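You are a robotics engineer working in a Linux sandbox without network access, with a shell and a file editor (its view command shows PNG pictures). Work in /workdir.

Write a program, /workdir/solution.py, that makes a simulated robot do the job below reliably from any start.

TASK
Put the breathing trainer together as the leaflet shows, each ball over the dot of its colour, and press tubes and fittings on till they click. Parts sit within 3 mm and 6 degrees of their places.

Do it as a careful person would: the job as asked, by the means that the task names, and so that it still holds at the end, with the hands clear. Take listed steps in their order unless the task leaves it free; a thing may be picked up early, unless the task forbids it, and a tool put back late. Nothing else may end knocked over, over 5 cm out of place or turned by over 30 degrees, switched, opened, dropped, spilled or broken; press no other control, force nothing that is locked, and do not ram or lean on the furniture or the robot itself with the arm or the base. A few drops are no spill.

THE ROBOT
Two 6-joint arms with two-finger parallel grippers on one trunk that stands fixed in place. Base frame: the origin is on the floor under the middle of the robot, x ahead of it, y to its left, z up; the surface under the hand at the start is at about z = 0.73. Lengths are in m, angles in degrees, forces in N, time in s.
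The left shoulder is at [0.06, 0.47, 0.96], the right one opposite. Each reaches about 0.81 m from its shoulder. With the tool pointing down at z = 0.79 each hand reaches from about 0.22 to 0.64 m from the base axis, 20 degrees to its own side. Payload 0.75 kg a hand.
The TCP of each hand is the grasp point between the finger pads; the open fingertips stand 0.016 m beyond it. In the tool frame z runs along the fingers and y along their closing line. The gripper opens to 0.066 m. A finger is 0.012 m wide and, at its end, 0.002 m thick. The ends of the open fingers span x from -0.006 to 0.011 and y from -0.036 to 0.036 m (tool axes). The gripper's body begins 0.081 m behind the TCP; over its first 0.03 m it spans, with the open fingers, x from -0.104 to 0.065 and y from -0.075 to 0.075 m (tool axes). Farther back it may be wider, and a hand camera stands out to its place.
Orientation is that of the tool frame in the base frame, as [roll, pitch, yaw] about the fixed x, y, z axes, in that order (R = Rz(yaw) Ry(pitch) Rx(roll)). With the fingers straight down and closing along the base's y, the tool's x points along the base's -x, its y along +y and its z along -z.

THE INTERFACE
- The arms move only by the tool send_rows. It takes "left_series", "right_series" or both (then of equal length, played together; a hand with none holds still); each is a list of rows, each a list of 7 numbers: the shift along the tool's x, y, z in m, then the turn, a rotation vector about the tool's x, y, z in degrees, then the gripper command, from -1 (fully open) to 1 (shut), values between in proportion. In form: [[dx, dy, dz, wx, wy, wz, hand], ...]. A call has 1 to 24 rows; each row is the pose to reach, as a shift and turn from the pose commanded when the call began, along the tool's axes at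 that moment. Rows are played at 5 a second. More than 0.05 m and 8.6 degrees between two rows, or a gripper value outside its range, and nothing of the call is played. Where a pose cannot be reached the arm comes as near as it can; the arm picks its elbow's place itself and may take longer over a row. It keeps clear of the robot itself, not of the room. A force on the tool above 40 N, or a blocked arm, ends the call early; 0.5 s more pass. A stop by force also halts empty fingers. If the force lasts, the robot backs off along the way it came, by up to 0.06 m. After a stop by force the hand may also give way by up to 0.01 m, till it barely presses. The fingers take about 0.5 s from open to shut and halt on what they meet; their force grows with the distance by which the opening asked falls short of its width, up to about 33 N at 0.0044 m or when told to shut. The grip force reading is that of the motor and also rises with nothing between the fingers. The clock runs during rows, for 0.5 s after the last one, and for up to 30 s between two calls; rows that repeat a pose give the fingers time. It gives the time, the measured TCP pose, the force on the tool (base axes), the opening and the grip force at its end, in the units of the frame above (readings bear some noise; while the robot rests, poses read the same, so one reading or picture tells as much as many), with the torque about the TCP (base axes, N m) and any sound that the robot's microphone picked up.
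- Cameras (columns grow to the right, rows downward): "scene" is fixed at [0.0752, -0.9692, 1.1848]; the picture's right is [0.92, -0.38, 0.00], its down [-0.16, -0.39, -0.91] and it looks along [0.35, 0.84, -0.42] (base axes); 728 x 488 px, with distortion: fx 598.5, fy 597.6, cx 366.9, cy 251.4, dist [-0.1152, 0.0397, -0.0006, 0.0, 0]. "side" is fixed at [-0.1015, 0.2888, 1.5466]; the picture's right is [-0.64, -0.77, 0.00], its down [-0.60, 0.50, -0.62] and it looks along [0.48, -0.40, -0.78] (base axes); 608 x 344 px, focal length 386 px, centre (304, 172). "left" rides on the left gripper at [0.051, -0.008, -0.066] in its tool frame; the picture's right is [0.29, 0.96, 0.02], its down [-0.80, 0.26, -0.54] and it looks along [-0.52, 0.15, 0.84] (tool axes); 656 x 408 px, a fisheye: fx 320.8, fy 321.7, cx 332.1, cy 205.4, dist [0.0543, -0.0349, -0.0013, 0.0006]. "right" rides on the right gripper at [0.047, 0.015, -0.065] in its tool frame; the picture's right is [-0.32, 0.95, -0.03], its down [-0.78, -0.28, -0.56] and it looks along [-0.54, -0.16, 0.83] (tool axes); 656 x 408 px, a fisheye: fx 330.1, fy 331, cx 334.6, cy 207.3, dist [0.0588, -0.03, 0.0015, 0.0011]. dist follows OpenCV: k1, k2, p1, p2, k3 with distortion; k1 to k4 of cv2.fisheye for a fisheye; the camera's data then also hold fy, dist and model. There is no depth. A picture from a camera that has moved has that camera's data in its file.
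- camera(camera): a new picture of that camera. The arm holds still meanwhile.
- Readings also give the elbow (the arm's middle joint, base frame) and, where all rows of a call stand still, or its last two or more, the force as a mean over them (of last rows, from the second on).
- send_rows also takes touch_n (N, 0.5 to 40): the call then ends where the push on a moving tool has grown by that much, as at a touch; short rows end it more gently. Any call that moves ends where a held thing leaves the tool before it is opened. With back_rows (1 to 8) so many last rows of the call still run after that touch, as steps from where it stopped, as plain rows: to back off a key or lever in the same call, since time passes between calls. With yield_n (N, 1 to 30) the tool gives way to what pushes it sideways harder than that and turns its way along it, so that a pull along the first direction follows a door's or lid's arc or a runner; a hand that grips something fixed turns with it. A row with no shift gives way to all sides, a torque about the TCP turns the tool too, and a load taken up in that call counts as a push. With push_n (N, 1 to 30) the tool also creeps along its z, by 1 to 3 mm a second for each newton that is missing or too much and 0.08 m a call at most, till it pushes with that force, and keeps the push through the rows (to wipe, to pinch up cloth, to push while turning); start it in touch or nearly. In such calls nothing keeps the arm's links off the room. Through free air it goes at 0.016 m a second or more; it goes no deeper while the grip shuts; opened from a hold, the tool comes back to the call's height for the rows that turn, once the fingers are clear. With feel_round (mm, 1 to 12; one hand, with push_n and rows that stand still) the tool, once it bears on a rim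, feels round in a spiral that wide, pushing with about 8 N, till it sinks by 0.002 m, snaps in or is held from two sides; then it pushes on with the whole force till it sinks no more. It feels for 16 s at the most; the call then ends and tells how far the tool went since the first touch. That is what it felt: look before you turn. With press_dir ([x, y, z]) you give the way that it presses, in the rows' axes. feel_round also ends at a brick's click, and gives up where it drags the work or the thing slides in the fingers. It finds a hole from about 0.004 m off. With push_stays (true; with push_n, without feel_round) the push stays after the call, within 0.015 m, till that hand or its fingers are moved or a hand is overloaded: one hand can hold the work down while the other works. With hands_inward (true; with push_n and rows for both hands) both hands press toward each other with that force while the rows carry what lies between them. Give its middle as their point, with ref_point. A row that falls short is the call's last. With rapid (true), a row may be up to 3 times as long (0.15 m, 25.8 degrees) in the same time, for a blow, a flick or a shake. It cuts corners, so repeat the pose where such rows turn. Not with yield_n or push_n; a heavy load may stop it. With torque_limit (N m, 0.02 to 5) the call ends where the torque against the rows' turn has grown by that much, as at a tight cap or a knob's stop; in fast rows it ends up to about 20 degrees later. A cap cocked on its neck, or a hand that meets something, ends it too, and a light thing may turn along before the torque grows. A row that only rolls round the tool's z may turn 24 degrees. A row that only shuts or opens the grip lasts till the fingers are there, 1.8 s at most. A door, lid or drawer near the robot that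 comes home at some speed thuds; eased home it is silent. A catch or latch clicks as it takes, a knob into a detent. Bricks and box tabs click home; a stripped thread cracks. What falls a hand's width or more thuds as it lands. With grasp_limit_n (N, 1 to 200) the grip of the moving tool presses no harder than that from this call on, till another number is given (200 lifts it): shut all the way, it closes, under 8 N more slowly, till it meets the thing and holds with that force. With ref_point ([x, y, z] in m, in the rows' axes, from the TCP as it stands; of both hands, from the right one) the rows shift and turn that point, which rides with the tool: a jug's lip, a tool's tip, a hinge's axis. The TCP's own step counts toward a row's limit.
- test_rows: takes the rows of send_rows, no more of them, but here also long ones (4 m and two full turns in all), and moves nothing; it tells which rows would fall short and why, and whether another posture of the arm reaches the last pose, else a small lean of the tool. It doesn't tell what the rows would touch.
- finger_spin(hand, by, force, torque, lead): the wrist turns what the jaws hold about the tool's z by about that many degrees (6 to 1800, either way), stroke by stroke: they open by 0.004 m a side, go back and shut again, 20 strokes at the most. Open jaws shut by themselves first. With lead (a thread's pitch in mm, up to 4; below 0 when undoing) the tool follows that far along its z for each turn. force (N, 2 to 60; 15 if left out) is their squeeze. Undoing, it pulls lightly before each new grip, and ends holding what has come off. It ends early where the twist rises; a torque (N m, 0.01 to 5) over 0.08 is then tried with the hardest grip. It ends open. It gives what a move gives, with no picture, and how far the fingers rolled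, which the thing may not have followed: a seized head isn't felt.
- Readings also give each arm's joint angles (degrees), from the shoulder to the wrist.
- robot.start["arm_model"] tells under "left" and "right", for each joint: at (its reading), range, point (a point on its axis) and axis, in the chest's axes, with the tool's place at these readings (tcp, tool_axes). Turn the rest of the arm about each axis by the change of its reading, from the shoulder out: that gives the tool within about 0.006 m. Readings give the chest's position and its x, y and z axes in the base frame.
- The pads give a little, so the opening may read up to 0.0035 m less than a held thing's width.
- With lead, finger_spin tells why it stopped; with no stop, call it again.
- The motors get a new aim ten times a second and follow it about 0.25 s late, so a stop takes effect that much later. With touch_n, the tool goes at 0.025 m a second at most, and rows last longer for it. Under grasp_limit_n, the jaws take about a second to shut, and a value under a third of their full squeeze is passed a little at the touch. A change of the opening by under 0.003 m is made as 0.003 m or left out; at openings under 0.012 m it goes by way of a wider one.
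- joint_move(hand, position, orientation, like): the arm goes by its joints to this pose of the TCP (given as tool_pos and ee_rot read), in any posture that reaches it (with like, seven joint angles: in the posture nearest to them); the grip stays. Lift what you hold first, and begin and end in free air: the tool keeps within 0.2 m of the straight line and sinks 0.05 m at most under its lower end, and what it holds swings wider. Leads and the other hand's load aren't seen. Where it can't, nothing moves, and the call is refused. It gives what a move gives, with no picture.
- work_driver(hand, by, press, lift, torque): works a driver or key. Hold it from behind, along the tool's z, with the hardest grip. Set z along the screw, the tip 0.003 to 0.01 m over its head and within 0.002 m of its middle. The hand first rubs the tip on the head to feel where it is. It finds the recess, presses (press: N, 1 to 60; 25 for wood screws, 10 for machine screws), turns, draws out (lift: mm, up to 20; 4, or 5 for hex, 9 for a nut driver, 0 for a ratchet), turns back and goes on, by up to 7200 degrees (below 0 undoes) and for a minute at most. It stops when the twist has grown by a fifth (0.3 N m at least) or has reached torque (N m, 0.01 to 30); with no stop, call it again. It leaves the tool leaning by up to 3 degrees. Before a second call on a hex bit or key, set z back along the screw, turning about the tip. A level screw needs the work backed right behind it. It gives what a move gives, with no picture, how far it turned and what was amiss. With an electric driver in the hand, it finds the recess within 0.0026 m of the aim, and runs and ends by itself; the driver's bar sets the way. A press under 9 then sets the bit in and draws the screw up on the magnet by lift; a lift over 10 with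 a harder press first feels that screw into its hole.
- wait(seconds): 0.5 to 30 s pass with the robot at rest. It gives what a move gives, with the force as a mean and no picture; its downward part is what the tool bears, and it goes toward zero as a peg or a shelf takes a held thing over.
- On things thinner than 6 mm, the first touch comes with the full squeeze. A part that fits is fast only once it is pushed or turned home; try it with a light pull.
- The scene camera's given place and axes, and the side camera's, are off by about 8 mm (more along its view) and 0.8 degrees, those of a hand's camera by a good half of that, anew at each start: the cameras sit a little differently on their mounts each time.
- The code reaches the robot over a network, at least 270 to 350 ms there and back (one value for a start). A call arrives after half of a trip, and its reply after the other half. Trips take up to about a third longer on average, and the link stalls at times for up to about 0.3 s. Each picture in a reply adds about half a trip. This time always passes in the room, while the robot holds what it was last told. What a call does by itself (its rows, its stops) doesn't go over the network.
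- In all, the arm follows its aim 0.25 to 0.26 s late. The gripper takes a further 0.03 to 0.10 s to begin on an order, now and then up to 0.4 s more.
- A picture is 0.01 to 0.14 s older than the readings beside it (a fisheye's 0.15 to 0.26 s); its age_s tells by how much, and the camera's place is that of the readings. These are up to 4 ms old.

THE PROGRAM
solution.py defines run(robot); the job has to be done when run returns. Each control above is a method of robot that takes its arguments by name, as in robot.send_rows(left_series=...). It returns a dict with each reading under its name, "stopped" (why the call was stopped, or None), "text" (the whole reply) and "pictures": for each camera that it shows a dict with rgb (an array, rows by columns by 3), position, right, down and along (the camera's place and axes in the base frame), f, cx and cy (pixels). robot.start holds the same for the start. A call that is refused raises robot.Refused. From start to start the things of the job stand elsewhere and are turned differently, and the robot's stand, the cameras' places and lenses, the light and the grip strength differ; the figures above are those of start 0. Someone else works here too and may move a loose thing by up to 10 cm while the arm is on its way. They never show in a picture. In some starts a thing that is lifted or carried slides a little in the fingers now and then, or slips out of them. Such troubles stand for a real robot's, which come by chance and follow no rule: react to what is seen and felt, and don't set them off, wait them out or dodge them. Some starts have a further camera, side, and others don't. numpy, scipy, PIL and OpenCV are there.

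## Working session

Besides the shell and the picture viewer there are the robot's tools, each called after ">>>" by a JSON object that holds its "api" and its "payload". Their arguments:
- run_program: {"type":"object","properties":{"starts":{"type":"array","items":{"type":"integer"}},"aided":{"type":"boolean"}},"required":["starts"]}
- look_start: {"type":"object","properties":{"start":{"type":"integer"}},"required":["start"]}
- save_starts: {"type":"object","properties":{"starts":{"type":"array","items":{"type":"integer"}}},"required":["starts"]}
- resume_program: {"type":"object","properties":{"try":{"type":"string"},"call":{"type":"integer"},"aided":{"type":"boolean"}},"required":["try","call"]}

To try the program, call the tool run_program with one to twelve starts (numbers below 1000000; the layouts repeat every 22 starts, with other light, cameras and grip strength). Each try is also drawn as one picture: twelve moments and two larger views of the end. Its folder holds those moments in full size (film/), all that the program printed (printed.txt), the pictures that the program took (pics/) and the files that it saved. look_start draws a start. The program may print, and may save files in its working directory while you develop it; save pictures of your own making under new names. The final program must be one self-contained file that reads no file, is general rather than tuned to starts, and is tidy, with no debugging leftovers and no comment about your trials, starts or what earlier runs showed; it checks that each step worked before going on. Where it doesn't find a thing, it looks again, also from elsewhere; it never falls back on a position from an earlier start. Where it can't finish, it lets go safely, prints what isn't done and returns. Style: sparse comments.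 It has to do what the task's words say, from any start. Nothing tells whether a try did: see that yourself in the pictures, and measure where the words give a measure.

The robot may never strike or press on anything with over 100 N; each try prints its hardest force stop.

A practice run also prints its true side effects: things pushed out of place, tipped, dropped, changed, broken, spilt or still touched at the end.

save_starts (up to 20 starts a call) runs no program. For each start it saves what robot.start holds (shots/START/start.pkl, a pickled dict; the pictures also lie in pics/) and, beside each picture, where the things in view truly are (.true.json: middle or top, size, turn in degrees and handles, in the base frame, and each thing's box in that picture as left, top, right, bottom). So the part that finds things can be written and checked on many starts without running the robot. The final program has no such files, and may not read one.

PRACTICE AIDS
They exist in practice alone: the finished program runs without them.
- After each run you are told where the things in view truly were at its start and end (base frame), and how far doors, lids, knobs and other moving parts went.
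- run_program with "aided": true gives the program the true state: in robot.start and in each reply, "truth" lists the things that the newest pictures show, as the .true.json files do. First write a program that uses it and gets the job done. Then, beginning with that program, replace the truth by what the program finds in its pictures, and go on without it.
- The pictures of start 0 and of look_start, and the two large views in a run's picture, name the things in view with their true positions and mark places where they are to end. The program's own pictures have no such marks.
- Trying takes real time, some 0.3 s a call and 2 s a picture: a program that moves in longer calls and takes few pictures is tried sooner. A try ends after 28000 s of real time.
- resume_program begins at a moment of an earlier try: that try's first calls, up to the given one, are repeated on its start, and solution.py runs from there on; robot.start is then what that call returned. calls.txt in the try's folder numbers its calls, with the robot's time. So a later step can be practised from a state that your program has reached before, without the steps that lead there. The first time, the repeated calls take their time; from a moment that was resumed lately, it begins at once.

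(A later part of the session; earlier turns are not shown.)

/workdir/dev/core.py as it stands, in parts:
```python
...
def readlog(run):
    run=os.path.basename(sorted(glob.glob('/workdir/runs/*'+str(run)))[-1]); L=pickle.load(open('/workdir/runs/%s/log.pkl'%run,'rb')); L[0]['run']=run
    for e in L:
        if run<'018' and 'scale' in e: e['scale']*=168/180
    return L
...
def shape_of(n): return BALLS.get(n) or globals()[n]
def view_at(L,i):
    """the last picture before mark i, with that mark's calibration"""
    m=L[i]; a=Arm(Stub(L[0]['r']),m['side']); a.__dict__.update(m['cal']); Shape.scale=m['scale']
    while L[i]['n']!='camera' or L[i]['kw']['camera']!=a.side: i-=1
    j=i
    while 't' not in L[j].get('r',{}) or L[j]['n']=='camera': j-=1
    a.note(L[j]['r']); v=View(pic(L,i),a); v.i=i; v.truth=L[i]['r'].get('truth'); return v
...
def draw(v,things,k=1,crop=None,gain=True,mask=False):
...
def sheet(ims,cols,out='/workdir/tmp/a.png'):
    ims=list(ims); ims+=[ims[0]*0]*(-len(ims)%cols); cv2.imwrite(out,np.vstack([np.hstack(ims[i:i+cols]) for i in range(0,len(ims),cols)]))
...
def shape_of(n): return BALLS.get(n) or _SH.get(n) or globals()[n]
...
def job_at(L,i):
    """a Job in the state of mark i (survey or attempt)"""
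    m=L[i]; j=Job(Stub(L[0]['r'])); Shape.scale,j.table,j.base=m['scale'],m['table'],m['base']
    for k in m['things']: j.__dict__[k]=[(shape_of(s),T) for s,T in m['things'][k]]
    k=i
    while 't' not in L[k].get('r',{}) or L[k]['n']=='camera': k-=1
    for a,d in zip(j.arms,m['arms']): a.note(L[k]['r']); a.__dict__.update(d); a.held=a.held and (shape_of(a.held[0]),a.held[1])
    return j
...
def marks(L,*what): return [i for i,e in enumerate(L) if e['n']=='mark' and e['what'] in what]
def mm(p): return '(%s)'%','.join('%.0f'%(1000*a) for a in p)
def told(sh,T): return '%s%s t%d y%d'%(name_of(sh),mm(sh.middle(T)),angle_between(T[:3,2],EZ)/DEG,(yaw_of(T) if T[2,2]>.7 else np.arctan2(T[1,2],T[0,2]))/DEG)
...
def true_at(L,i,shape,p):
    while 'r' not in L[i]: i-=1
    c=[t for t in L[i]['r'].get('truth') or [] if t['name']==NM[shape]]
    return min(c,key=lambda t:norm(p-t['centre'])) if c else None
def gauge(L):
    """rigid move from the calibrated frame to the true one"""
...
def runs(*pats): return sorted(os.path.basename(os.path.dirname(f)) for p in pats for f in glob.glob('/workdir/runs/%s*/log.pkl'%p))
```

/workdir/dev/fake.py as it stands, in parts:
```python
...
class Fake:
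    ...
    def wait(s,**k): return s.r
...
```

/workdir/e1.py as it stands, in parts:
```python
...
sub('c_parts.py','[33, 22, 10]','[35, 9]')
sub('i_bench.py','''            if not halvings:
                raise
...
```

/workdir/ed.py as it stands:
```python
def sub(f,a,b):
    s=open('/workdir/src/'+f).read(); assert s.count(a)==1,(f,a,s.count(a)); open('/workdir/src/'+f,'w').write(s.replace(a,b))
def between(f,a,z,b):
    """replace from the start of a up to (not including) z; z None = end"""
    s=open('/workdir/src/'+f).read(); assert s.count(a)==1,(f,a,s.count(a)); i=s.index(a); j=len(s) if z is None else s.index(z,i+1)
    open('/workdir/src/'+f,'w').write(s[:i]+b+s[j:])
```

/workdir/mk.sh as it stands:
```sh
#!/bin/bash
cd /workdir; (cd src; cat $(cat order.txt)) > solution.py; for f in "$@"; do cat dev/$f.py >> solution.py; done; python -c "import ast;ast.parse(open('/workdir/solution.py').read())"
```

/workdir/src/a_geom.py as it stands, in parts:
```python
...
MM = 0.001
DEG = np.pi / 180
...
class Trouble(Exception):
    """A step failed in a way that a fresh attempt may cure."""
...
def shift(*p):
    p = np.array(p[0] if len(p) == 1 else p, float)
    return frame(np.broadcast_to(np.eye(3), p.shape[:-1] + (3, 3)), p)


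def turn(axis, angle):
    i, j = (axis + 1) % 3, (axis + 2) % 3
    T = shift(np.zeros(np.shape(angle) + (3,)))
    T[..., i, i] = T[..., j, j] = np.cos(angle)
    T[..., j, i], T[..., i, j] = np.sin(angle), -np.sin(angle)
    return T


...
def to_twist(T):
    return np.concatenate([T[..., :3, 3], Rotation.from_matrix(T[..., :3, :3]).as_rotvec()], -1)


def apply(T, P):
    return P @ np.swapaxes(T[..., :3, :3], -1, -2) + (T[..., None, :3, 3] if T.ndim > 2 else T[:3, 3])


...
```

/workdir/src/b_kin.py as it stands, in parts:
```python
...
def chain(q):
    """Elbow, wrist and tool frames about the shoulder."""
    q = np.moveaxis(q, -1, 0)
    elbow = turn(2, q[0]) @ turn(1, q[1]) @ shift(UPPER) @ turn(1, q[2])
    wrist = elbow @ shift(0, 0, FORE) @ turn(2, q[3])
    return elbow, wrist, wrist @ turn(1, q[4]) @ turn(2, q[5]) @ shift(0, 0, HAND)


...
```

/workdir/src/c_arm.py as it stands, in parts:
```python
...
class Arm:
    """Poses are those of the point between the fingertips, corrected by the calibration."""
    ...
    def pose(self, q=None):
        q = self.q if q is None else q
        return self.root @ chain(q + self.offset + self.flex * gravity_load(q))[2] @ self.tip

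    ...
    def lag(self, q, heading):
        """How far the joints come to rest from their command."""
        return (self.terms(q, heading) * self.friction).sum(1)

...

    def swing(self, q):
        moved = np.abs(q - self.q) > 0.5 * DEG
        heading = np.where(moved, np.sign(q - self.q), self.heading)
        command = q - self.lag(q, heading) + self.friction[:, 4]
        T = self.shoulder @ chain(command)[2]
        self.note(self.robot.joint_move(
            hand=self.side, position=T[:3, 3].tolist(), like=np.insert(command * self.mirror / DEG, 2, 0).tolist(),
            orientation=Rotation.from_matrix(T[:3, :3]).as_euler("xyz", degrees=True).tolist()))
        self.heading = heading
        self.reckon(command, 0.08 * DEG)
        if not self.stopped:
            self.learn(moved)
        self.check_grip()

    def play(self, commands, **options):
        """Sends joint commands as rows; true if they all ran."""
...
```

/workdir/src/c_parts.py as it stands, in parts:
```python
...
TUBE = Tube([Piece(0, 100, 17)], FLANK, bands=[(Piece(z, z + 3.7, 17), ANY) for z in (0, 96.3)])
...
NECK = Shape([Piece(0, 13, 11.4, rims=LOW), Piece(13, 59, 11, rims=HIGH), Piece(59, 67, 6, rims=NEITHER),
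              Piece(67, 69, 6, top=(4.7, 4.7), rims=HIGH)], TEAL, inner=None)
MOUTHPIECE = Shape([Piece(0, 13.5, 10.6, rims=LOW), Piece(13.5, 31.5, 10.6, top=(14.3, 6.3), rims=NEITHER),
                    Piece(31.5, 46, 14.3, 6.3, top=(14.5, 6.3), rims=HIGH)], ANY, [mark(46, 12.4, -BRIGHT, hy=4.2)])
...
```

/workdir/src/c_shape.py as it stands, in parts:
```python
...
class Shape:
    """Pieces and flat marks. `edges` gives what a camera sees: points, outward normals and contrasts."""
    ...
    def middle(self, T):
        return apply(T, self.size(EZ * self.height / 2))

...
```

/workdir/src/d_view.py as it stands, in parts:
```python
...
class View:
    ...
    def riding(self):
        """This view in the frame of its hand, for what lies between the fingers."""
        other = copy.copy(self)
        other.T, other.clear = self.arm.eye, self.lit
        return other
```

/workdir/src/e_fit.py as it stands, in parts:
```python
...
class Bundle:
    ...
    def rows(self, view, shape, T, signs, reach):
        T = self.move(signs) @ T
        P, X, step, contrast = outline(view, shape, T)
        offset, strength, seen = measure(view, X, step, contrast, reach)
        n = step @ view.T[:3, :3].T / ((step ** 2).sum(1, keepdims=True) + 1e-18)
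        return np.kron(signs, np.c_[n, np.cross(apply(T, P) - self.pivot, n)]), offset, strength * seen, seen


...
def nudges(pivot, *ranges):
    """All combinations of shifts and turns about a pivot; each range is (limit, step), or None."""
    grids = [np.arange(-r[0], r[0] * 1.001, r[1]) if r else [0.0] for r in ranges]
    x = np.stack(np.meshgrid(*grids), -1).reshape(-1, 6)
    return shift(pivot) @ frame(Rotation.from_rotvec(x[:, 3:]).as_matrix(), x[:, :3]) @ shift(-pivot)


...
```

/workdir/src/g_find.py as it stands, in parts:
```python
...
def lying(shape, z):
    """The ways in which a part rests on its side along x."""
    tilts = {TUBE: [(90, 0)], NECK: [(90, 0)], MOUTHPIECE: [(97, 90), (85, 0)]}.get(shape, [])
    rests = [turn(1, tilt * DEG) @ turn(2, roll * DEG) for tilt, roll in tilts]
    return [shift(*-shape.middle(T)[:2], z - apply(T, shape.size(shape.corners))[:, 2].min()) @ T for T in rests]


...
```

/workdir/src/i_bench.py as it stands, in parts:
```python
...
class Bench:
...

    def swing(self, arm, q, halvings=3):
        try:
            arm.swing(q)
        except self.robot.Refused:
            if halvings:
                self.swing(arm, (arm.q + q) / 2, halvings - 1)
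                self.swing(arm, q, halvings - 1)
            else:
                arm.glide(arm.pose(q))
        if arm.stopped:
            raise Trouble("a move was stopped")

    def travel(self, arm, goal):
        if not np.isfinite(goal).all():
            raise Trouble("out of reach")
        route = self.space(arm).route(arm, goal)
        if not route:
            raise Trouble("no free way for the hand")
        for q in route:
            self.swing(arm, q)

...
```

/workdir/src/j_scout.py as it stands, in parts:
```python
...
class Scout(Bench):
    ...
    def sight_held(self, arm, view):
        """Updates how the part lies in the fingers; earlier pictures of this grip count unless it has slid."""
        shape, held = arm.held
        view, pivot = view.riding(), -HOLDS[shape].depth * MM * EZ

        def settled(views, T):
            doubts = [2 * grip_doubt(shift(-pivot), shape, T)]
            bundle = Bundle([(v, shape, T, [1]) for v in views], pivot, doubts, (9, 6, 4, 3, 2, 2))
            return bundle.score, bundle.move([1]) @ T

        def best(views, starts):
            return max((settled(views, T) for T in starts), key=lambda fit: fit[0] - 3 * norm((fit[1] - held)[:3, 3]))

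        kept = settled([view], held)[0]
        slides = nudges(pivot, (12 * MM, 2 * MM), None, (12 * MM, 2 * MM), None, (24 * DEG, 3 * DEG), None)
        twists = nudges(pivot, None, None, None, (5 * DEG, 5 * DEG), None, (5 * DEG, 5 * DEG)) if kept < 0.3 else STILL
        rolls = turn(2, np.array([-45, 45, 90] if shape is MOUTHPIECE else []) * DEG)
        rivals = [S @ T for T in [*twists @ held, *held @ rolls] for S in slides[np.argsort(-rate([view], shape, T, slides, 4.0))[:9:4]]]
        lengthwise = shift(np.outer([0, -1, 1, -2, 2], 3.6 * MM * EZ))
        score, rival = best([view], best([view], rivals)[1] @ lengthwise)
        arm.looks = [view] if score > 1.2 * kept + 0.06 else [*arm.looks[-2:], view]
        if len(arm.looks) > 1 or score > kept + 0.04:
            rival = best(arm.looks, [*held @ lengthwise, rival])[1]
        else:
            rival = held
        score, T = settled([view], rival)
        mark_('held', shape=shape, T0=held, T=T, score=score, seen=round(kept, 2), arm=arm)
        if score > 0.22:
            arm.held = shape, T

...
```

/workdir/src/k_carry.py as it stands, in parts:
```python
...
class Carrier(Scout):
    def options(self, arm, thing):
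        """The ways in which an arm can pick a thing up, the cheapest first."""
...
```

```bash
cd /workdir/dev && python rep.py 020_start238 xx | cut -c1-200 | head -8; python - <<'E'
from core import *
for r in runs('018','019','020'):
    L=readlog(r)
    for i,e in enumerate(L):
        if 'left the tool' in str(e.get('r',{}).get('stopped')):
            k=max(j for j in marks(L,'sight') if j<i); m=L[k]; sh=shape_of(m['shape']); Shape.scale=m['scale']; p=sh.middle(m['T'])
            print(r,i,i-k,told(sh,m['T']),end=' -> ')
            for j in (i,i+3,i+12,i+30):
                t=j<len(L) and true_at(L,j,sh,p)
                if t: print(mm(t['centre']),'t%d'%t['tilt'],end=' '); p=np.array(t['centre'])
            print()
E
cat > t36.py <<'E'
from core import *
from multiprocessing import Pool
L=readlog('020_start240'); j=job_at(L,marks(L,'survey')[0]); j.fixtures=[]; j.loose=[]; j.base=None
def f(a):
    n,x,y=a; sh=shape_of(n); rest=(lying(sh,j.table) or [shift(0,0,j.table)])[0]
    yaws=range(0,180,30) if lying(sh,0) else [0]
    return sum(any(j.options(arm,(sh,shift(x,y,0)@turn(2,w*DEG)@rest)) for arm in j.arms[:1]) for w in yaws)
xs=[.21,.23,.25,.28,.56,.6,.64,.68,.72,.76]; ys=[0,.12,.24,.36]
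with Pool(2) as p:
    for n in sys.argv[1:]:
        print(n,xs); print(np.reshape(p.map(f,[(n,x,y) for y in ys for x in xs]),(len(ys),-1)))
E
OMP_NUM_THREADS=1 python t36.py TUBE MOUTHPIECE SEAT
```

```text
342 STOPPED stopped in row 6 (left hand): the held thing left the tool; the commanded pose is now the 
343 attempt tube for the yellow ball 1 the part slipped out of the fingers ['fetch', 'pick', 'rise', 'glide', 'play', 'check_grip']
398 STOPPED stopped in row 3 (left hand): the force on the tool changed by as much as was asked; the c
413 STOPPED stopped in row 3 (left hand): the force on the tool changed by as much as was asked; the c
438 REFUSED it found no way there; nothing moved
439 REFUSED it found no way there; nothing moved
482 attempt tube for the green ball 1 no hand can get at the part ['fetch']
528 attempt tube for the green ball 2 no hand can get at the part ['fetch']
018_start223 178 20 SEAT(486,189,745) t0 y0 -> (420,168,746) t0 (420,168,746) t0 (420,168,746) t0 (420,169,815) t0 
018_start224 459 135 TUBE(600,183,753) t85 y-133 -> (621,102,752) t90 (621,102,752) t90 (621,102,752) t90 (621,102,752) t90 
020_start238 342 9 TUBE(541,294,760) t89 y57 -> (630,265,756) t90 (678,239,756) t90 (678,239,756) t90 (678,239,756) t90 
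020_start240 105 10 BASE(480,-56,784) t0 y-127 -> (487,-51,783) t0 (487,-51,783) t0 (487,-51,783) t0 (487,-51,783) t0 
020_start243 386 6 TUBE(505,197,750) t89 y171 -> (502,192,750) t90 (502,192,750) t90 (502,192,750) t90 (502,192,750) t90 
TUBE [0.21, 0.23, 0.25, 0.28, 0.56, 0.6, 0.64, 0.68, 0.72, 0.76]
[[4 5 6 6 4 3 2 0 0 0]
 [5 5 6 6 6 5 5 3 1 0]
 [5 5 6 6 6 6 6 5 4 2]
 [5 5 6 6 6 6 6 6 4 3]]
MOUTHPIECE [0.21, 0.23, 0.25, 0.28, 0.56, 0.6, 0.64, 0.68, 0.72, 0.76]
[[2 4 4 6 2 2 0 0 0 0]
 [2 4 4 6 5 2 2 1 0 0]
 [2 4 4 6 6 6 4 2 1 0]
 [2 3 4 6 6 6 6 4 1 1]]
SEAT [0.21, 0.23, 0.25, 0.28, 0.56, 0.6, 0.64, 0.68, 0.72, 0.76]
[[1 1 1 1 1 1 0 0 0 0]
 [1 1 1 1 1 1 1 1 0 0]
 [1 1 1 1 1 1 1 1 1 0]
 [1 1 1 1 1 1 1 1 1 1]]
```

```bash
cd /workdir/dev && cat t35.py; python t35.py 2>&1 | tail -50 | cut -c1-220
```

```text
from core import *
R=[];X=[]
for r in runs('019','020'):
    L=readlog(r); A={s:Arm(Stub(L[0]['r']),s) for s in('left','right')}; t=0; last=None; nref=0
    for i,e in enumerate(L[1:],1):
        if 'refused' in e and e['n']=='joint_move':
            a=A[e['kw']['hand']]; g=np.delete(e['kw']['like'],2)*a.mirror; X.append((r[-3:],i,a.gap<.05,(a.q/DEG).round(),g.round())); nref+=1
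        if 'r' in e:
            if e['n']=='joint_move':
                a=A[e['kw']['hand']]; q=a.q.copy(); T=a.pose(); a.note(e['r']); d=np.abs(a.q-q)/DEG
                R.append((r[-3:],i,e['r']['t']-t,d.max(),norm((a.pose()-T)[:3,3]),last,nref,a.gap<.05,np.abs(a.q/DEG-np.delete(e['kw']['like'],2)*a.mirror).max()))
            if e['n']!='camera':
                t=e['r']['t']
                for a in A.values(): a.note(e['r'])
            last=e['n']; nref=0
im=np.full((600,1400,3),255,'u1')
for x in R:
    if x[5]!='camera' or x[6]: cv2.circle(im,(int(x[3]*4),int(600-60*(x[2]-.38*x[6]-.6*(x[5]=='camera')))),2,(0,0,255) if x[6] else (0,160,0) if x[7] else (255,0,0),-1)
cv2.imwrite('/workdir/tmp/a.png',im)
print(len(R),len(X),sum(x[2] for x in X),[x for x in R if x[0]=='247' and x[1]==352],[x[:2] for x in R if x[-1]>8])
for x in X[::4][:28]: print(*x)
2653 77 71 [('247', 352, 4.5, np.float64(43.253899685321336), np.float64(0.05790257496406088), 'camera', 2, True, np.float64(0.39397194566531013))] []
226 318 True [-13.  54.  65. -50.  46.  90.] [-41.  45.  66. -58.  67. -74.]
226 681 True [-50.  24. 113.  11.  35. -55.] [-50.  23. 110.  14.   1. -32.]
227 216 True [-53.  42.  61.  11.  40. -21.] [ -59.   37.   58.   -9.   36. -160.]
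227 426 False [-79.  30.  86.  34.  39. -39.] [-80.  25.  88.  33.  40. -40.]
227 442 True [ 14.  -4. 121. -35.  27. -68.] [  27.   -2.  133.  -54.   -3. -101.]
228 710 True [   4.    9.  146.   67.   27. -125.] [32. 37. 92. 52. 90. 41.]
230 82 True [ 36.  43.  57.  28.  40. 138.] [54. 38. 62. -3. 65. 44.]
233 298 True [-49.  37.  76. -75.  56. -73.] [-31.  26. 122.  58. -30. -35.]
234 80 True [  56.   47.   60.  -16.   45. -152.] [ 52.  35.  62.   4.  65. -45.]
235 321 True [-11.  45.  78. -31.  67. 117.] [-39.  45.  72. -66.  68. -68.]
236 266 True [-25.  -3. 156.   5. -44.  -4.] [-36.  17. 113. -19.  10. -52.]
237 271 True [-46.  12. 154. -24. -43.   4.] [-42.  28.  70. -51.  68. -83.]
241 355 True [ -18.   27.   99.  -11.   68. -153.] [-33.  44.  85.  86. -56. 126.]
241 766 True [  28.   13.  137.    9.   37. -148.] [ 35.  20. 128.  -2. -25. -72.]
241 775 True [ 39.  33. 125.  -8. -56. -35.] [ 42.  45. 120. -14. -86.   3.]
243 820 True [  2.  17. 156. -57. -42.  11.] [34. 21. 96. 59. 60. 68.]
246 766 True [ 46.  12. 124. -30.  39. -70.] [ 48.  16. 128. -23.  -4. -30.]
247 353 True [-45.  29. 104.  22.  13.  16.] [-47.  29. 105.  34.  -5.  59.]
247 368 True [-47.  31.  99.  22. -11.  95.] [-45.  31.  88. -12.  20.  44.]
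250 798 True [  40.   -7.  132.   75.   33. -106.] [ 71.  -2. 132. -66.  32.  92.]
```

```bash
cd /workdir && python - <<'E'
from ed import *
sub('c_arm.py','''    def swing(self, q):
        moved = np.abs(q - self.q) > 0.5 * DEG
        heading = np.where(moved, np.sign(q - self.q), self.heading)
        command = q - self.lag(q, heading) + self.friction[:, 4]
''','''    def sweep(self, q):
        """Turns all joints evenly to a posture, by rows."""
        self.heading = np.where(np.abs(q - self.q) > 0.5 * DEG, np.sign(q - self.q), self.heading)
        path = np.linspace(self.command, q - self.lag(q, self.heading), 400)
        steps = to_twist(inv(chain(path[:-1])[2]) @ chain(path[1:])[2])
        gone = np.cumsum(np.max([norm(steps[:, :3], axis=1) / (38 * MM), norm(steps[:, 3:], axis=1) / (7 * DEG),
                                 np.abs(np.diff(path, axis=0)).max(1) / (10 * DEG)], 0))
        n = int(gone[-1]) + 4
        pace = np.minimum(np.minimum(np.arange(1, n + 1), np.arange(n, 0, -1)), 3).cumsum()
        self.play(path[1:][np.searchsorted(gone, gone[-1] * (pace / pace[-1]))])

    def swing(self, q):
        moved = np.abs(q - self.q) > 0.5 * DEG
        heading = np.where(moved, np.sign(q - self.q), self.heading)
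        command = q - self.lag(q, heading) + self.friction[:, 4]
''')
E
cat > dev/x8.py <<'E'
def run(robot):
    np.set_printoptions(precision=1, suppress=True, linewidth=200)
    a = Arm(robot, 'left')
    for goal in ([-13, 5, 90, -50, 46, 90], [-41, 0, 86, -58, 67, -74], [-20, -10, 120, 30, 40, -150], [-20, -10, 120, 30, -40, -150], [-30, 0, 100, -11, 68, -153],
                 [-33, 10, 105, 86, -56, 126], [-10, -10, 130, -57, -42, 11], [-34, 0, 96, 59, 60, 68], [-20, 0, 110, -75, 56, -73], [-31, 0, 122, 58, -30, -35], [-31, 0, 100, -58, -12, 35], [-11, 0, 110, 70, -12, -95]):
        q = np.array(goal) * DEG; t = robot.wait(seconds=0.5)['t']
        try: a.sweep(q)
        except robot.Refused as e: print('refused', e)
        r = robot.wait(seconds=0.5)
        print(goal, (a.q - q) / DEG, (a.pose() - a.pose(q))[:3, 3] * 1000, a.stopped, round(r['t'] - t, 1))
        a.swing(q); print('    ', (a.q - q) / DEG)
E
./mk.sh x8 log
```

```text
(no output)
```

>>> {"api": "run_program", "payload": {"starts": [3], "aided": true}}

```text
start 3: the program ran to its end; ended at 127 s after 55 calls; force stops 0; side effects: none; picture: runs/021_start3/film.png
truly, at the start (base frame, m): breathing trainer base middle [0.418, -0.069, 0.785], turned 171.0 degrees; ball seat middle [0.42, 0.168, 0.746], turned -87.0 degrees; red ball middle [0.409, 0.236, 0.741], turned -117.0 degrees; ball seat middle [0.484, 0.188, 0.746], turned -76.0 degrees; yellow ball middle [0.36, 0.063, 0.747], turned 55.0 degrees; ball seat middle [0.463, 0.023, 0.74], turned -38.0 degrees; green ball middle [0.33, 0.136, 0.741], turned -149.0 degrees; clear tube middle [0.449, 0.132, 0.751], turned 24.0 degrees; clear tube middle [0.553, 0.138, 0.782], turned -30.0 degrees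; clear tube middle [0.644, 0.211, 0.746], turned -19.0 degrees; trainer head middle [0.531, -0.302, 0.747], turned 106.0 degrees; round filter middle [0.392, -0.38, 0.753], turned 166.0 degrees; ribbed neck middle [0.432, -0.462, 0.743], turned -161.0 degrees; flat mouthpiece middle [0.375, -0.247, 0.738], turned 113.0 degrees; grey fittings board middle [0.501, -0.358, 0.736], turned -96.0 degrees; white tube board middle [0.469, 0.132, 0.736], turned -86.0 degrees
truly, at the end (base frame, m): breathing trainer base middle [0.418, -0.069, 0.785], turned 171.0 degrees; ball seat middle [0.42, 0.168, 0.746], turned -87.0 degrees; red ball middle [0.409, 0.236, 0.741], turned -117.0 degrees; ball seat middle [0.484, 0.188, 0.746], turned -76.0 degrees; yellow ball middle [0.36, 0.063, 0.747], turned 55.0 degrees; ball seat middle [0.463, 0.023, 0.74], turned -38.0 degrees; green ball middle [0.33, 0.136, 0.741], turned -149.0 degrees; clear tube middle [0.449, 0.132, 0.751], turned 24.0 degrees; clear tube middle [0.553, 0.138, 0.782], turned -30.0 degrees; clear tube middle [0.644, 0.211, 0.746], turned -19.0 degrees; trainer head middle [0.531, -0.302, 0.747], turned 106.0 degrees; round filter middle [0.392, -0.38, 0.753], turned 166.0 degrees; ribbed neck middle [0.432, -0.462, 0.743], turned -161.0 degrees; flat mouthpiece middle [0.375, -0.247, 0.738], turned 113.0 degrees; grey fittings board middle [0.501, -0.358, 0.736], turned -96.0 degrees; muslin cloth middle [0.586, 0.373, 0.752], its own corners [[0.606, 0.383, 0.73], [0.578, 0.262, 0.73], [0.659, 0.327, 0.73], [0.58, 0.499, 0.73]], 25% lying open
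[-13, 5, 90, -50, 46, 90] [ 0.3 -0.8  0.4 -1.7 -0.2  1.2] [-1.5  0.8  8.5] None 6.2
     [ 0.4 -0.   0.5 -0.3 -0.3  0.1]
[-41, 0, 86, -58, 67, -74] [-0.1  0.4 -0.4 -0.3 -0.2 -0.4] [ 0.9 -2.5  0.6] None 8.4
     [-0.1  0.1 -0.4 -0.3 -0.1 -0.4]
[-20, -10, 120, 30, 40, -150] [ 0.2 -0.1  0.1 -0.4 -0.3  0.1] [ 0.1 -0.1  0.6] None 5.6
     [ 0.2 -0.2  0.2 -0.2 -0.4  0.1]
[-20, -10, 120, 30, -40, -150] [-0.  -0.2  0.4 -0.1 -0.3 -0. ] [-1.5  0.1 -0.6] None 5.2
     [-0.  -0.2  0.4 -0.1 -0.3 -0. ]
[-30, 0, 100, -11, 68, -153] [ 0.  -0.2  0.5 -0.1 -0.2 -0.2] [-1.4  1.  -1.5] None 6.0
     [ 0.  -0.   0.2 -0.1 -0.1 -0.2]
[-33, 10, 105, 86, -56, 126] [ 0.  -0.   0.1 -0.  -0.2 -0.2] [-0.5  0.3 -0.1] None 15.6
     [ 0.  -0.   0.1  0.1 -0.5  0. ]
[-10, -10, 130, -57, -42, 11] [-0.3 -0.1  0.1 -0.5 -0.2  0.3] [-0.9 -1.3 -0.1] None 10.8
     [-0.2 -0.2  0.2 -0.5 -0.   0.2]
[-34, 0, 96, 59, 60, 68] [ 0.  -0.1  0.4  0.3 -0.  -0.1] [-0.7  1.4 -0.8] None 9.4
     [ 0.   0.1  0.2  0.4 -0.1 -0. ]
[-20, 0, 110, -75, 56, -73] [-0.2  0.5 -0.2  0.  -0.4 -0.4] [ 2.1 -1.5 -2.7] None 10.8
     [-0.2  0.5 -0.2  0.  -0.4 -0.5]
[-31, 0, 122, 58, -30, -35] [ 0.2  0.1 -0.2  0.3 -0.4 -0.1] [ 0.7 -0.1  0.8] None 9.3
     [-0.   0.  -0.1  0.3 -0.4 -0.1]
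[-31, 0, 100, -58, -12, 35] [-0.2 -0.3  0.3  1.9 -0.4 -1.5] [-2.1 -1.1  1.6] None 5.2
     [-0.2 -0.3  0.2  1.1 -0.3 -0.9]
[-11, 0, 110, 70, -12, -95] [-0.  -0.2 -0.2 -0.7  0.2  0.3] [0.5 0.2 3.5] None 5.6
     [-0.1 -0.2 -0.  -0.6  0.3  0.4]
```

```bash
cd /workdir; cp -r src src_old7; python - <<'E'
from ed import *
between('i_bench.py','    def swing(self, arm, q, halvings=3):','    def travel(','''    def swing(self, arm, q):
        """A loaded hand goes by rows, as these keep to the planned way."""
        if not arm.held or arm.sweep(q):
            try:
                arm.swing(q)
            except self.robot.Refused:
                arm.sweep(q)
        if arm.stopped:
            raise Trouble("a move was stopped")

''')
sub('c_arm.py','''"""Turns all joints evenly to a posture, by rows."""''','''"""Turns all joints evenly to a posture, by rows; true unless it was stopped."""''')
sub('c_arm.py','        self.play(path[1:][np','        return self.play(path[1:][np')
E
cd dev; python - <<'E'
from core import *
import collections
S=collections.defaultdict(list)
for r in runs('019','020'):
    L=readlog(r)
    for i in marks(L,'held'): S[L[i]['shape']].append((round(float(L[i]['score']),2),r[-3:],i))
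for k,v in S.items(): print(k,len(v),np.percentile([a[0] for a in v],[5,25,50]),' '.join('%.2f@%s:%d'%a for a in sorted(v)[:12] if a[0]<.33))
E
python rep.py 020_start247 marks,truth 335 460 | grep -v " base . BASE" | cut -c1-170
```

```text
BASE 34 [0.44 0.48 0.64] 
SEAT 171 [0.29 0.47 0.53] 0.13@228:116 0.19@232:196 0.26@236:169 0.27@233:164 0.27@234:214 0.27@237:221 0.28@229:177 0.28@230:167 0.29@235:214 0.30@229:130 0.31@233:212 0.31@235:118
TUBE 219 [0.33 0.39 0.43] 0.23@247:399 0.24@236:272 0.25@247:467 0.26@227:329 0.29@241:426 0.29@247:407 0.32@227:348 0.32@234:402 0.32@236:278 0.32@236:311
red 48 [0.27 0.37 0.42] 0.23@227:1043 0.26@229:408 0.27@227:1037 0.27@234:457 0.29@229:414 0.31@229:403 0.32@226:590
yellow 45 [0.34 0.4  0.46] 0.31@229:455
green 45 [0.28 0.35 0.43] 0.23@227:1128 0.28@227:1134 0.28@229:502 0.30@228:553 0.30@235:542 0.32@228:547 0.32@229:508 0.32@234:555 0.32@234:566
HEAD 85 [0.67 0.73 0.75] 
FILTER 36 [0.4  0.42 0.47] 
NECK 38 [0.3  0.4  0.46] 0.19@230:712 0.23@230:718 0.31@241:780 0.32@241:790
MOUTHPIECE 44 [0.39 0.61 0.68] 
335 sight l TUBE 0.44 258.0 [-1.   0.8  0.8] [ 0.1  0.1 -0.3] TUBE(434,128,760) t89 y152
340 sight l TUBE 0.37 318.0 [-0.2 -0.3 -0.1] [-0.  -0.   0.1] TUBE(433,128,760) t89 y152
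343 down [-0.3 -0.4  0.6] lean 19
345 shut 32.0
346   TRUTH send_rows tube(438,130,802) t90 y66
349 held l TUBE 0.39 0.39 [ 0.2 -0.   0.4] [-0.1  0.  -0.4] 
350 REFUSED it found no way there; nothing moved
351 REFUSED it found no way there; nothing moved
352   TRUTH joint_move tube(455,77,791) t132 y-64
353 REFUSED it found no way there; nothing moved
354   TRUTH joint_move tube(457,47,806) t131 y-104
355   TRUTH joint_move tube(447,17,821) t132 y-136
356 REFUSED it found no way there; nothing moved
357   TRUTH joint_move tube(399,-39,850) t133 y179
358   TRUTH joint_move tube(321,-72,878) t127 y133
361 held l TUBE 0.37 0.2 [-11.9   1.7  -5.7] [-4.9 -3.7 -0.6] 
363 joint l TUBE [-0.2 -0.4 -0.1] [ 0.2 -0.   0. ] 113/273
364 REFUSED it found no way there; nothing moved
365 REFUSED it found no way there; nothing moved
366   TRUTH joint_move tube(414,-60,882) t129 y174
367   TRUTH joint_move tube(473,-30,874) t128 y-155
368 REFUSED it found no way there; nothing moved
369   TRUTH joint_move tube(492,-4,858) t125 y-120
370   TRUTH joint_move tube(476,5,846) t125 y-56
371 REFUSED it found no way there; nothing moved
372   TRUTH joint_move tube(383,-23,799) t133 y31
373   TRUTH joint_move base(289,-89,796) t0 y65 seat(262,-104,767) t0 y66 seat(299,-23,767) t0 y20 seat(280,-64,767) t0 y-160 tube(300,-64,881) t146 y80 tube(261,-104,805
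376 held l TUBE 0.34 0.19 [-7.7  2.   4.3] [ 0.1 22.5 -1.8] 
386 attempt tube for the yellow ball 1 the base is no longer there ['insert', 'approach', 'align']
387   TRUTH joint_move tube(395,543,1054) t130 y49
396   TRUTH joint_move base(274,-98,796) t0 y64 seat(245,-112,767) t0 y65 seat(285,-32,767) t0 y18 seat(265,-72,767) t0 y-161 tube(277,-99,883) t169 y96 tube(246,-112,805
398   TRUTH camera tube(277,-98,880) t169 y96
399 held l TUBE 0.23 0.25 [-3.4 -0.6  2.9] [-1.8 -0.6  0.1] 
401 joint l TUBE [-0.2 -0.2 -1.1] [ 0.1 -0.1  0.2] 56/252
402   TRUTH send_rows base(260,-103,796) t0 y61 seat(231,-116,767) t0 y62 seat(274,-37,767) t0 y15 seat(252,-77,767) t0 y-164 tube(262,-102,855) t169 y96 tube(231,-116,80
407 held l TUBE 0.29 0.27 [ 2.8 -0.1 -2. ] [-0.8  0.2 -0.7] 
413 joint l TUBE [ 0.5  0.1 -0.8] [ 0.1  0.3 -0.4] 57/238 31/134
414   TRUTH send_rows base(241,-106,796) t3 y58 seat(212,-117,766) t3 y59 seat(260,-42,768) t3 y12 seat(236,-80,767) t3 y-167 tube(241,-106,843) t168 y93 tube(210,-118,80
417 peck 0 TUBE [ 0.7  0.3 23.1] lean 52
418   TRUTH send_rows tube(241,-107,835) t168 y94
419   TRUTH send_rows tube(241,-106,828) t169 y94
420   TRUTH send_rows tube(241,-107,822) t169 y94
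421   TRUTH send_rows tube(242,-107,818) t169 y94
422 sunk 0 TUBE [ 0.7 -0.4 -0.2] lean 52
424 force 9 [-0.9  2.2  8.3] [ 0.1 -0.5 -0.7] 0
426 force 16 [-1.7  4.2 14.5] [ 0.6 -0.5 -0.8] 0
428 force 22 [ 0.7  1.  15.6] [ 1.  -0.7 -1.1] 0
430 force 26 [-0.1  3.  17.5] [ 1.9 -0.2 -1.4] 0
432 force 30 [ 1.6  2.9 20.8] [ 5.   1.6 -2.6] 0
433   TRUTH send_rows tube(247,-105,816) t166 y96
434 force 33 [ 0.4  4.5 23.1] [ 9.2  3.2 -4.8] 0
438 held l TUBE 0.41 0.24 [  1.    4.6 -22.5] [-6.4 -9.2 -7. ] 
451 attempt tube for the yellow ball 2 the base is no longer there ['insert', 'align']
452   TRUTH send_rows tube(245,-105,859) t164 y96
453   TRUTH send_rows tube(245,-105,905) t164 y96
454   TRUTH joint_move tube(391,545,1053) t134 y49
```

```bash
cd /workdir && python - <<'E'
from ed import *
sub('j_scout.py','''        slides = nudges(pivot, (12 * MM, 2 * MM), None, (12 * MM, 2 * MM), None, (24 * DEG, 3 * DEG), None)
''','''        swings = (57 if kept < 0.3 else 24) * DEG, 3 * DEG
        slides = nudges(pivot, (12 * MM, 2 * MM), None, (12 * MM, 2 * MM), None, swings, None)
''')
E
cd dev; cat t34.py t24.py
```

```text
# python t34.py RUN HELDMARK N : expected vs true pose of the held part along the following calls
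from core import *
L=readlog(sys.argv[1]); i=int(sys.argv[2]); m=L[i]; v=view_at(L,i); a=v.arm; sh=shape_of(m['shape']); G=gauge(L)
print((a.q/DEG).round())
for k in range(i,i+int(sys.argv[3])):
    e=L[k]
    if 'refused' in e: print(k,'refused',np.round(e['kw']['like']))
    if e['n'] in('joint_move','send_rows') and 'r' in e:
        a.note(e['r']); T=G@a.pose()@m['T']; t=true_at(L,k,sh,sh.middle(T))
        print(k,e['n'],'%.1f'%e['r']['t'],(a.q/DEG).round(),told(sh,T),'low %.0f'%(1e3*apply(T,sh.size(sh.corners))[:,2].min()),t and (mm(t['centre']),t['tilt']),e['r']['text'][:0])
print(L[i+3]['r']['text'][:400])
# replay sight_held along each grip; argv[1] = size of a made-up first error (mm)
from core import *
from multiprocessing import Pool
np.set_printoptions(precision=1)
M=[]
import core; core.mark_=lambda n,**k:M.append(k)
def one(run):
    L=readlog(run); G=gauge(L); out=[]; arm=None; rng=np.random.default_rng(1); amp=float(sys.argv[1])
    for i in marks(L,'held','shut'):
        m=L[i]
        if m['what']=='shut': arm=None; continue
        sh=shape_of(m['shape']); v=view_at(L,i); H=G@m['pose']
        if sh is BASE: continue
        if not arm:
            arm=v.arm; n=0; arm.held=sh,shift(unit(rng.normal(size=3)*[1,0,1])*amp*MM)@turn(1,rng.uniform(-1.5,1.5)*amp*DEG)@m['T0']
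        t0=time.time(); Scout.sight_held(None,arm,v); t0=time.time()-t0; n+=1; t=true_at(L,i,sh,sh.middle(H@arm.held[1]))
        if t: e=(sh.middle(arm.held[1])-apply(inv(H),np.array(t['centre'])))*1000; out.append((run[-3:],i,n,m['shape'][:5],e,M[-1]['seen'],round(M[-1]['score'],2),round(t0,1)))
    return out
if __name__=='__main__':
    R=sum(Pool(2).map(one,runs(*sys.argv[2:])),[]); print(len(R),np.mean([r[-1] for r in R]))
    for r in R:
        if norm(r[4])>4.5: print(*r)
```

```bash
cd /workdir/dev && cat > t37.py <<'E'
from core import *
import core; M=[]; core.mark_=lambda n,**k:M.append(k)
L=readlog('020_start247'); G=gauge(L); ims=[]
for i in (361,376,399,407):
    v=view_at(L,i); a=v.arm; a.held=TUBE,L[349]['T']; t=time.time(); Scout.sight_held(None,a,v); T=G@L[i]['pose']@a.held[1]; tr=true_at(L,i,TUBE,TUBE.middle(T))
    print(i,M[-1]['seen'],M[-1]['score'],told(TUBE,T),mm(tr['centre']),tr['tilt'],to_twist(a.held[1]@inv(L[349]['T']))[3:]/DEG,mm(apply(inv(G@L[i]['pose']),np.array(tr['centre']))),mm(TUBE.middle(L[349]['T'])),time.time()-t)
    ims.append(draw(v.riding(),[a.held]))
sheet(ims,2)
E
python t37.py
```

```text
361 0.2 0.36885595327009774 TUBE(316,-31,858) t4 y-93 (321,-72,878) 127 [-4.87 -3.68 -0.6 ] (-2,-3,28) (-23,-0,2) 1.6534340381622314
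376 0.32 0.46285182328680247 TUBE(305,-59,881) t25 y-130 (300,-65,882) 146 [-0.19 20.98 -0.69] (-13,-0,21) (-23,-0,2) 0.2510793209075928
399 0.25 0.24336083783791235 TUBE(284,-80,887) t18 y-109 (277,-98,880) 169 [0.43 0.49 1.18] (-16,1,21) (-23,-0,2) 1.6152513027191162
407 0.23 0.2341762148897694 TUBE(268,-84,859) t18 y-109 (261,-103,854) 169 [0.46 0.16 1.22] (-13,-0,20) (-23,-0,2) 1.5163002014160156
```

View /workdir/tmp/a.png

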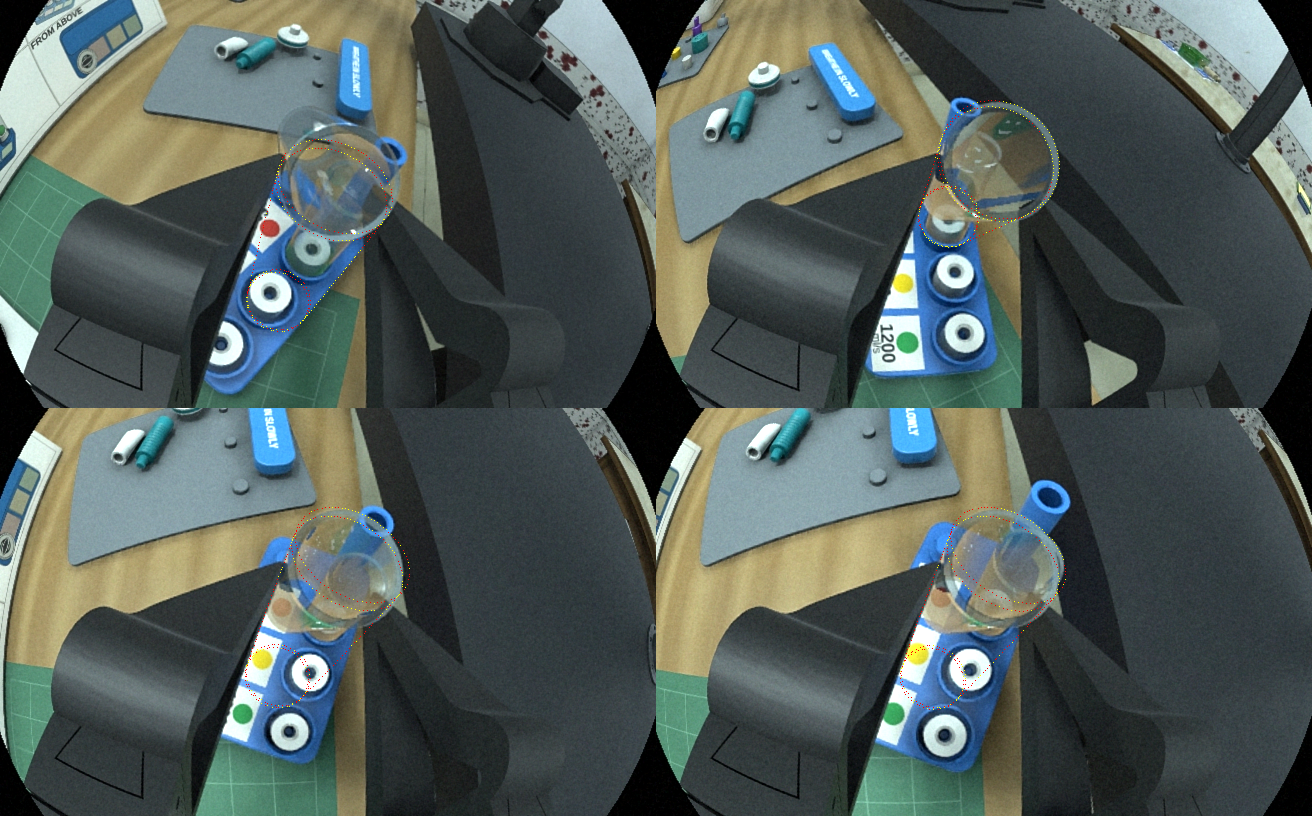

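```bash
cd /workdir && python - <<'E'
from ed import *
sub('j_scout.py','''        swings = (57 if kept < 0.3 else 24) * DEG, 3 * DEG
        slides = nudges(pivot, (12 * MM, 2 * MM), None, (12 * MM, 2 * MM), None, swings, None)
''','''        slides = nudges(pivot, (12 * MM, 2 * MM), None, (12 * MM, 2 * MM), None, (24 * DEG, 3 * DEG), None)
''')
sub('j_scout.py','''        lengthwise = shift(''','''        if kept < 0.3 and shape in (TUBE, NECK, MOUTHPIECE):
            rivals += list(nudges(pivot, None, None, None, None, (66 * DEG, 4 * DEG), None) @ held)
        lengthwise = shift(''')
E
cd dev; python t37.py
```

```text
361 0.2 0.3688559532700977 TUBE(316,-31,858) t4 y-93 (321,-72,878) 127 [-4.87 -3.68 -0.6 ] (-2,-3,28) (-23,-0,2) 1.340604305267334
376 0.32 0.46285182328680247 TUBE(305,-59,881) t25 y-130 (300,-65,882) 146 [-0.19 20.98 -0.69] (-13,-0,21) (-23,-0,2) 0.24502158164978027
399 0.25 0.38114012653290735 TUBE(281,-91,884) t5 y-105 (277,-98,880) 169 [ 4.85 18.46 -1.05] (-16,1,21) (-23,-0,2) 1.3414359092712402
407 0.23 0.28925517750303764 TUBE(267,-88,859) t8 y-110 (261,-103,854) 169 [ 0.33 10.87  0.68] (-13,-0,20) (-23,-0,2) 1.3642277717590332
```

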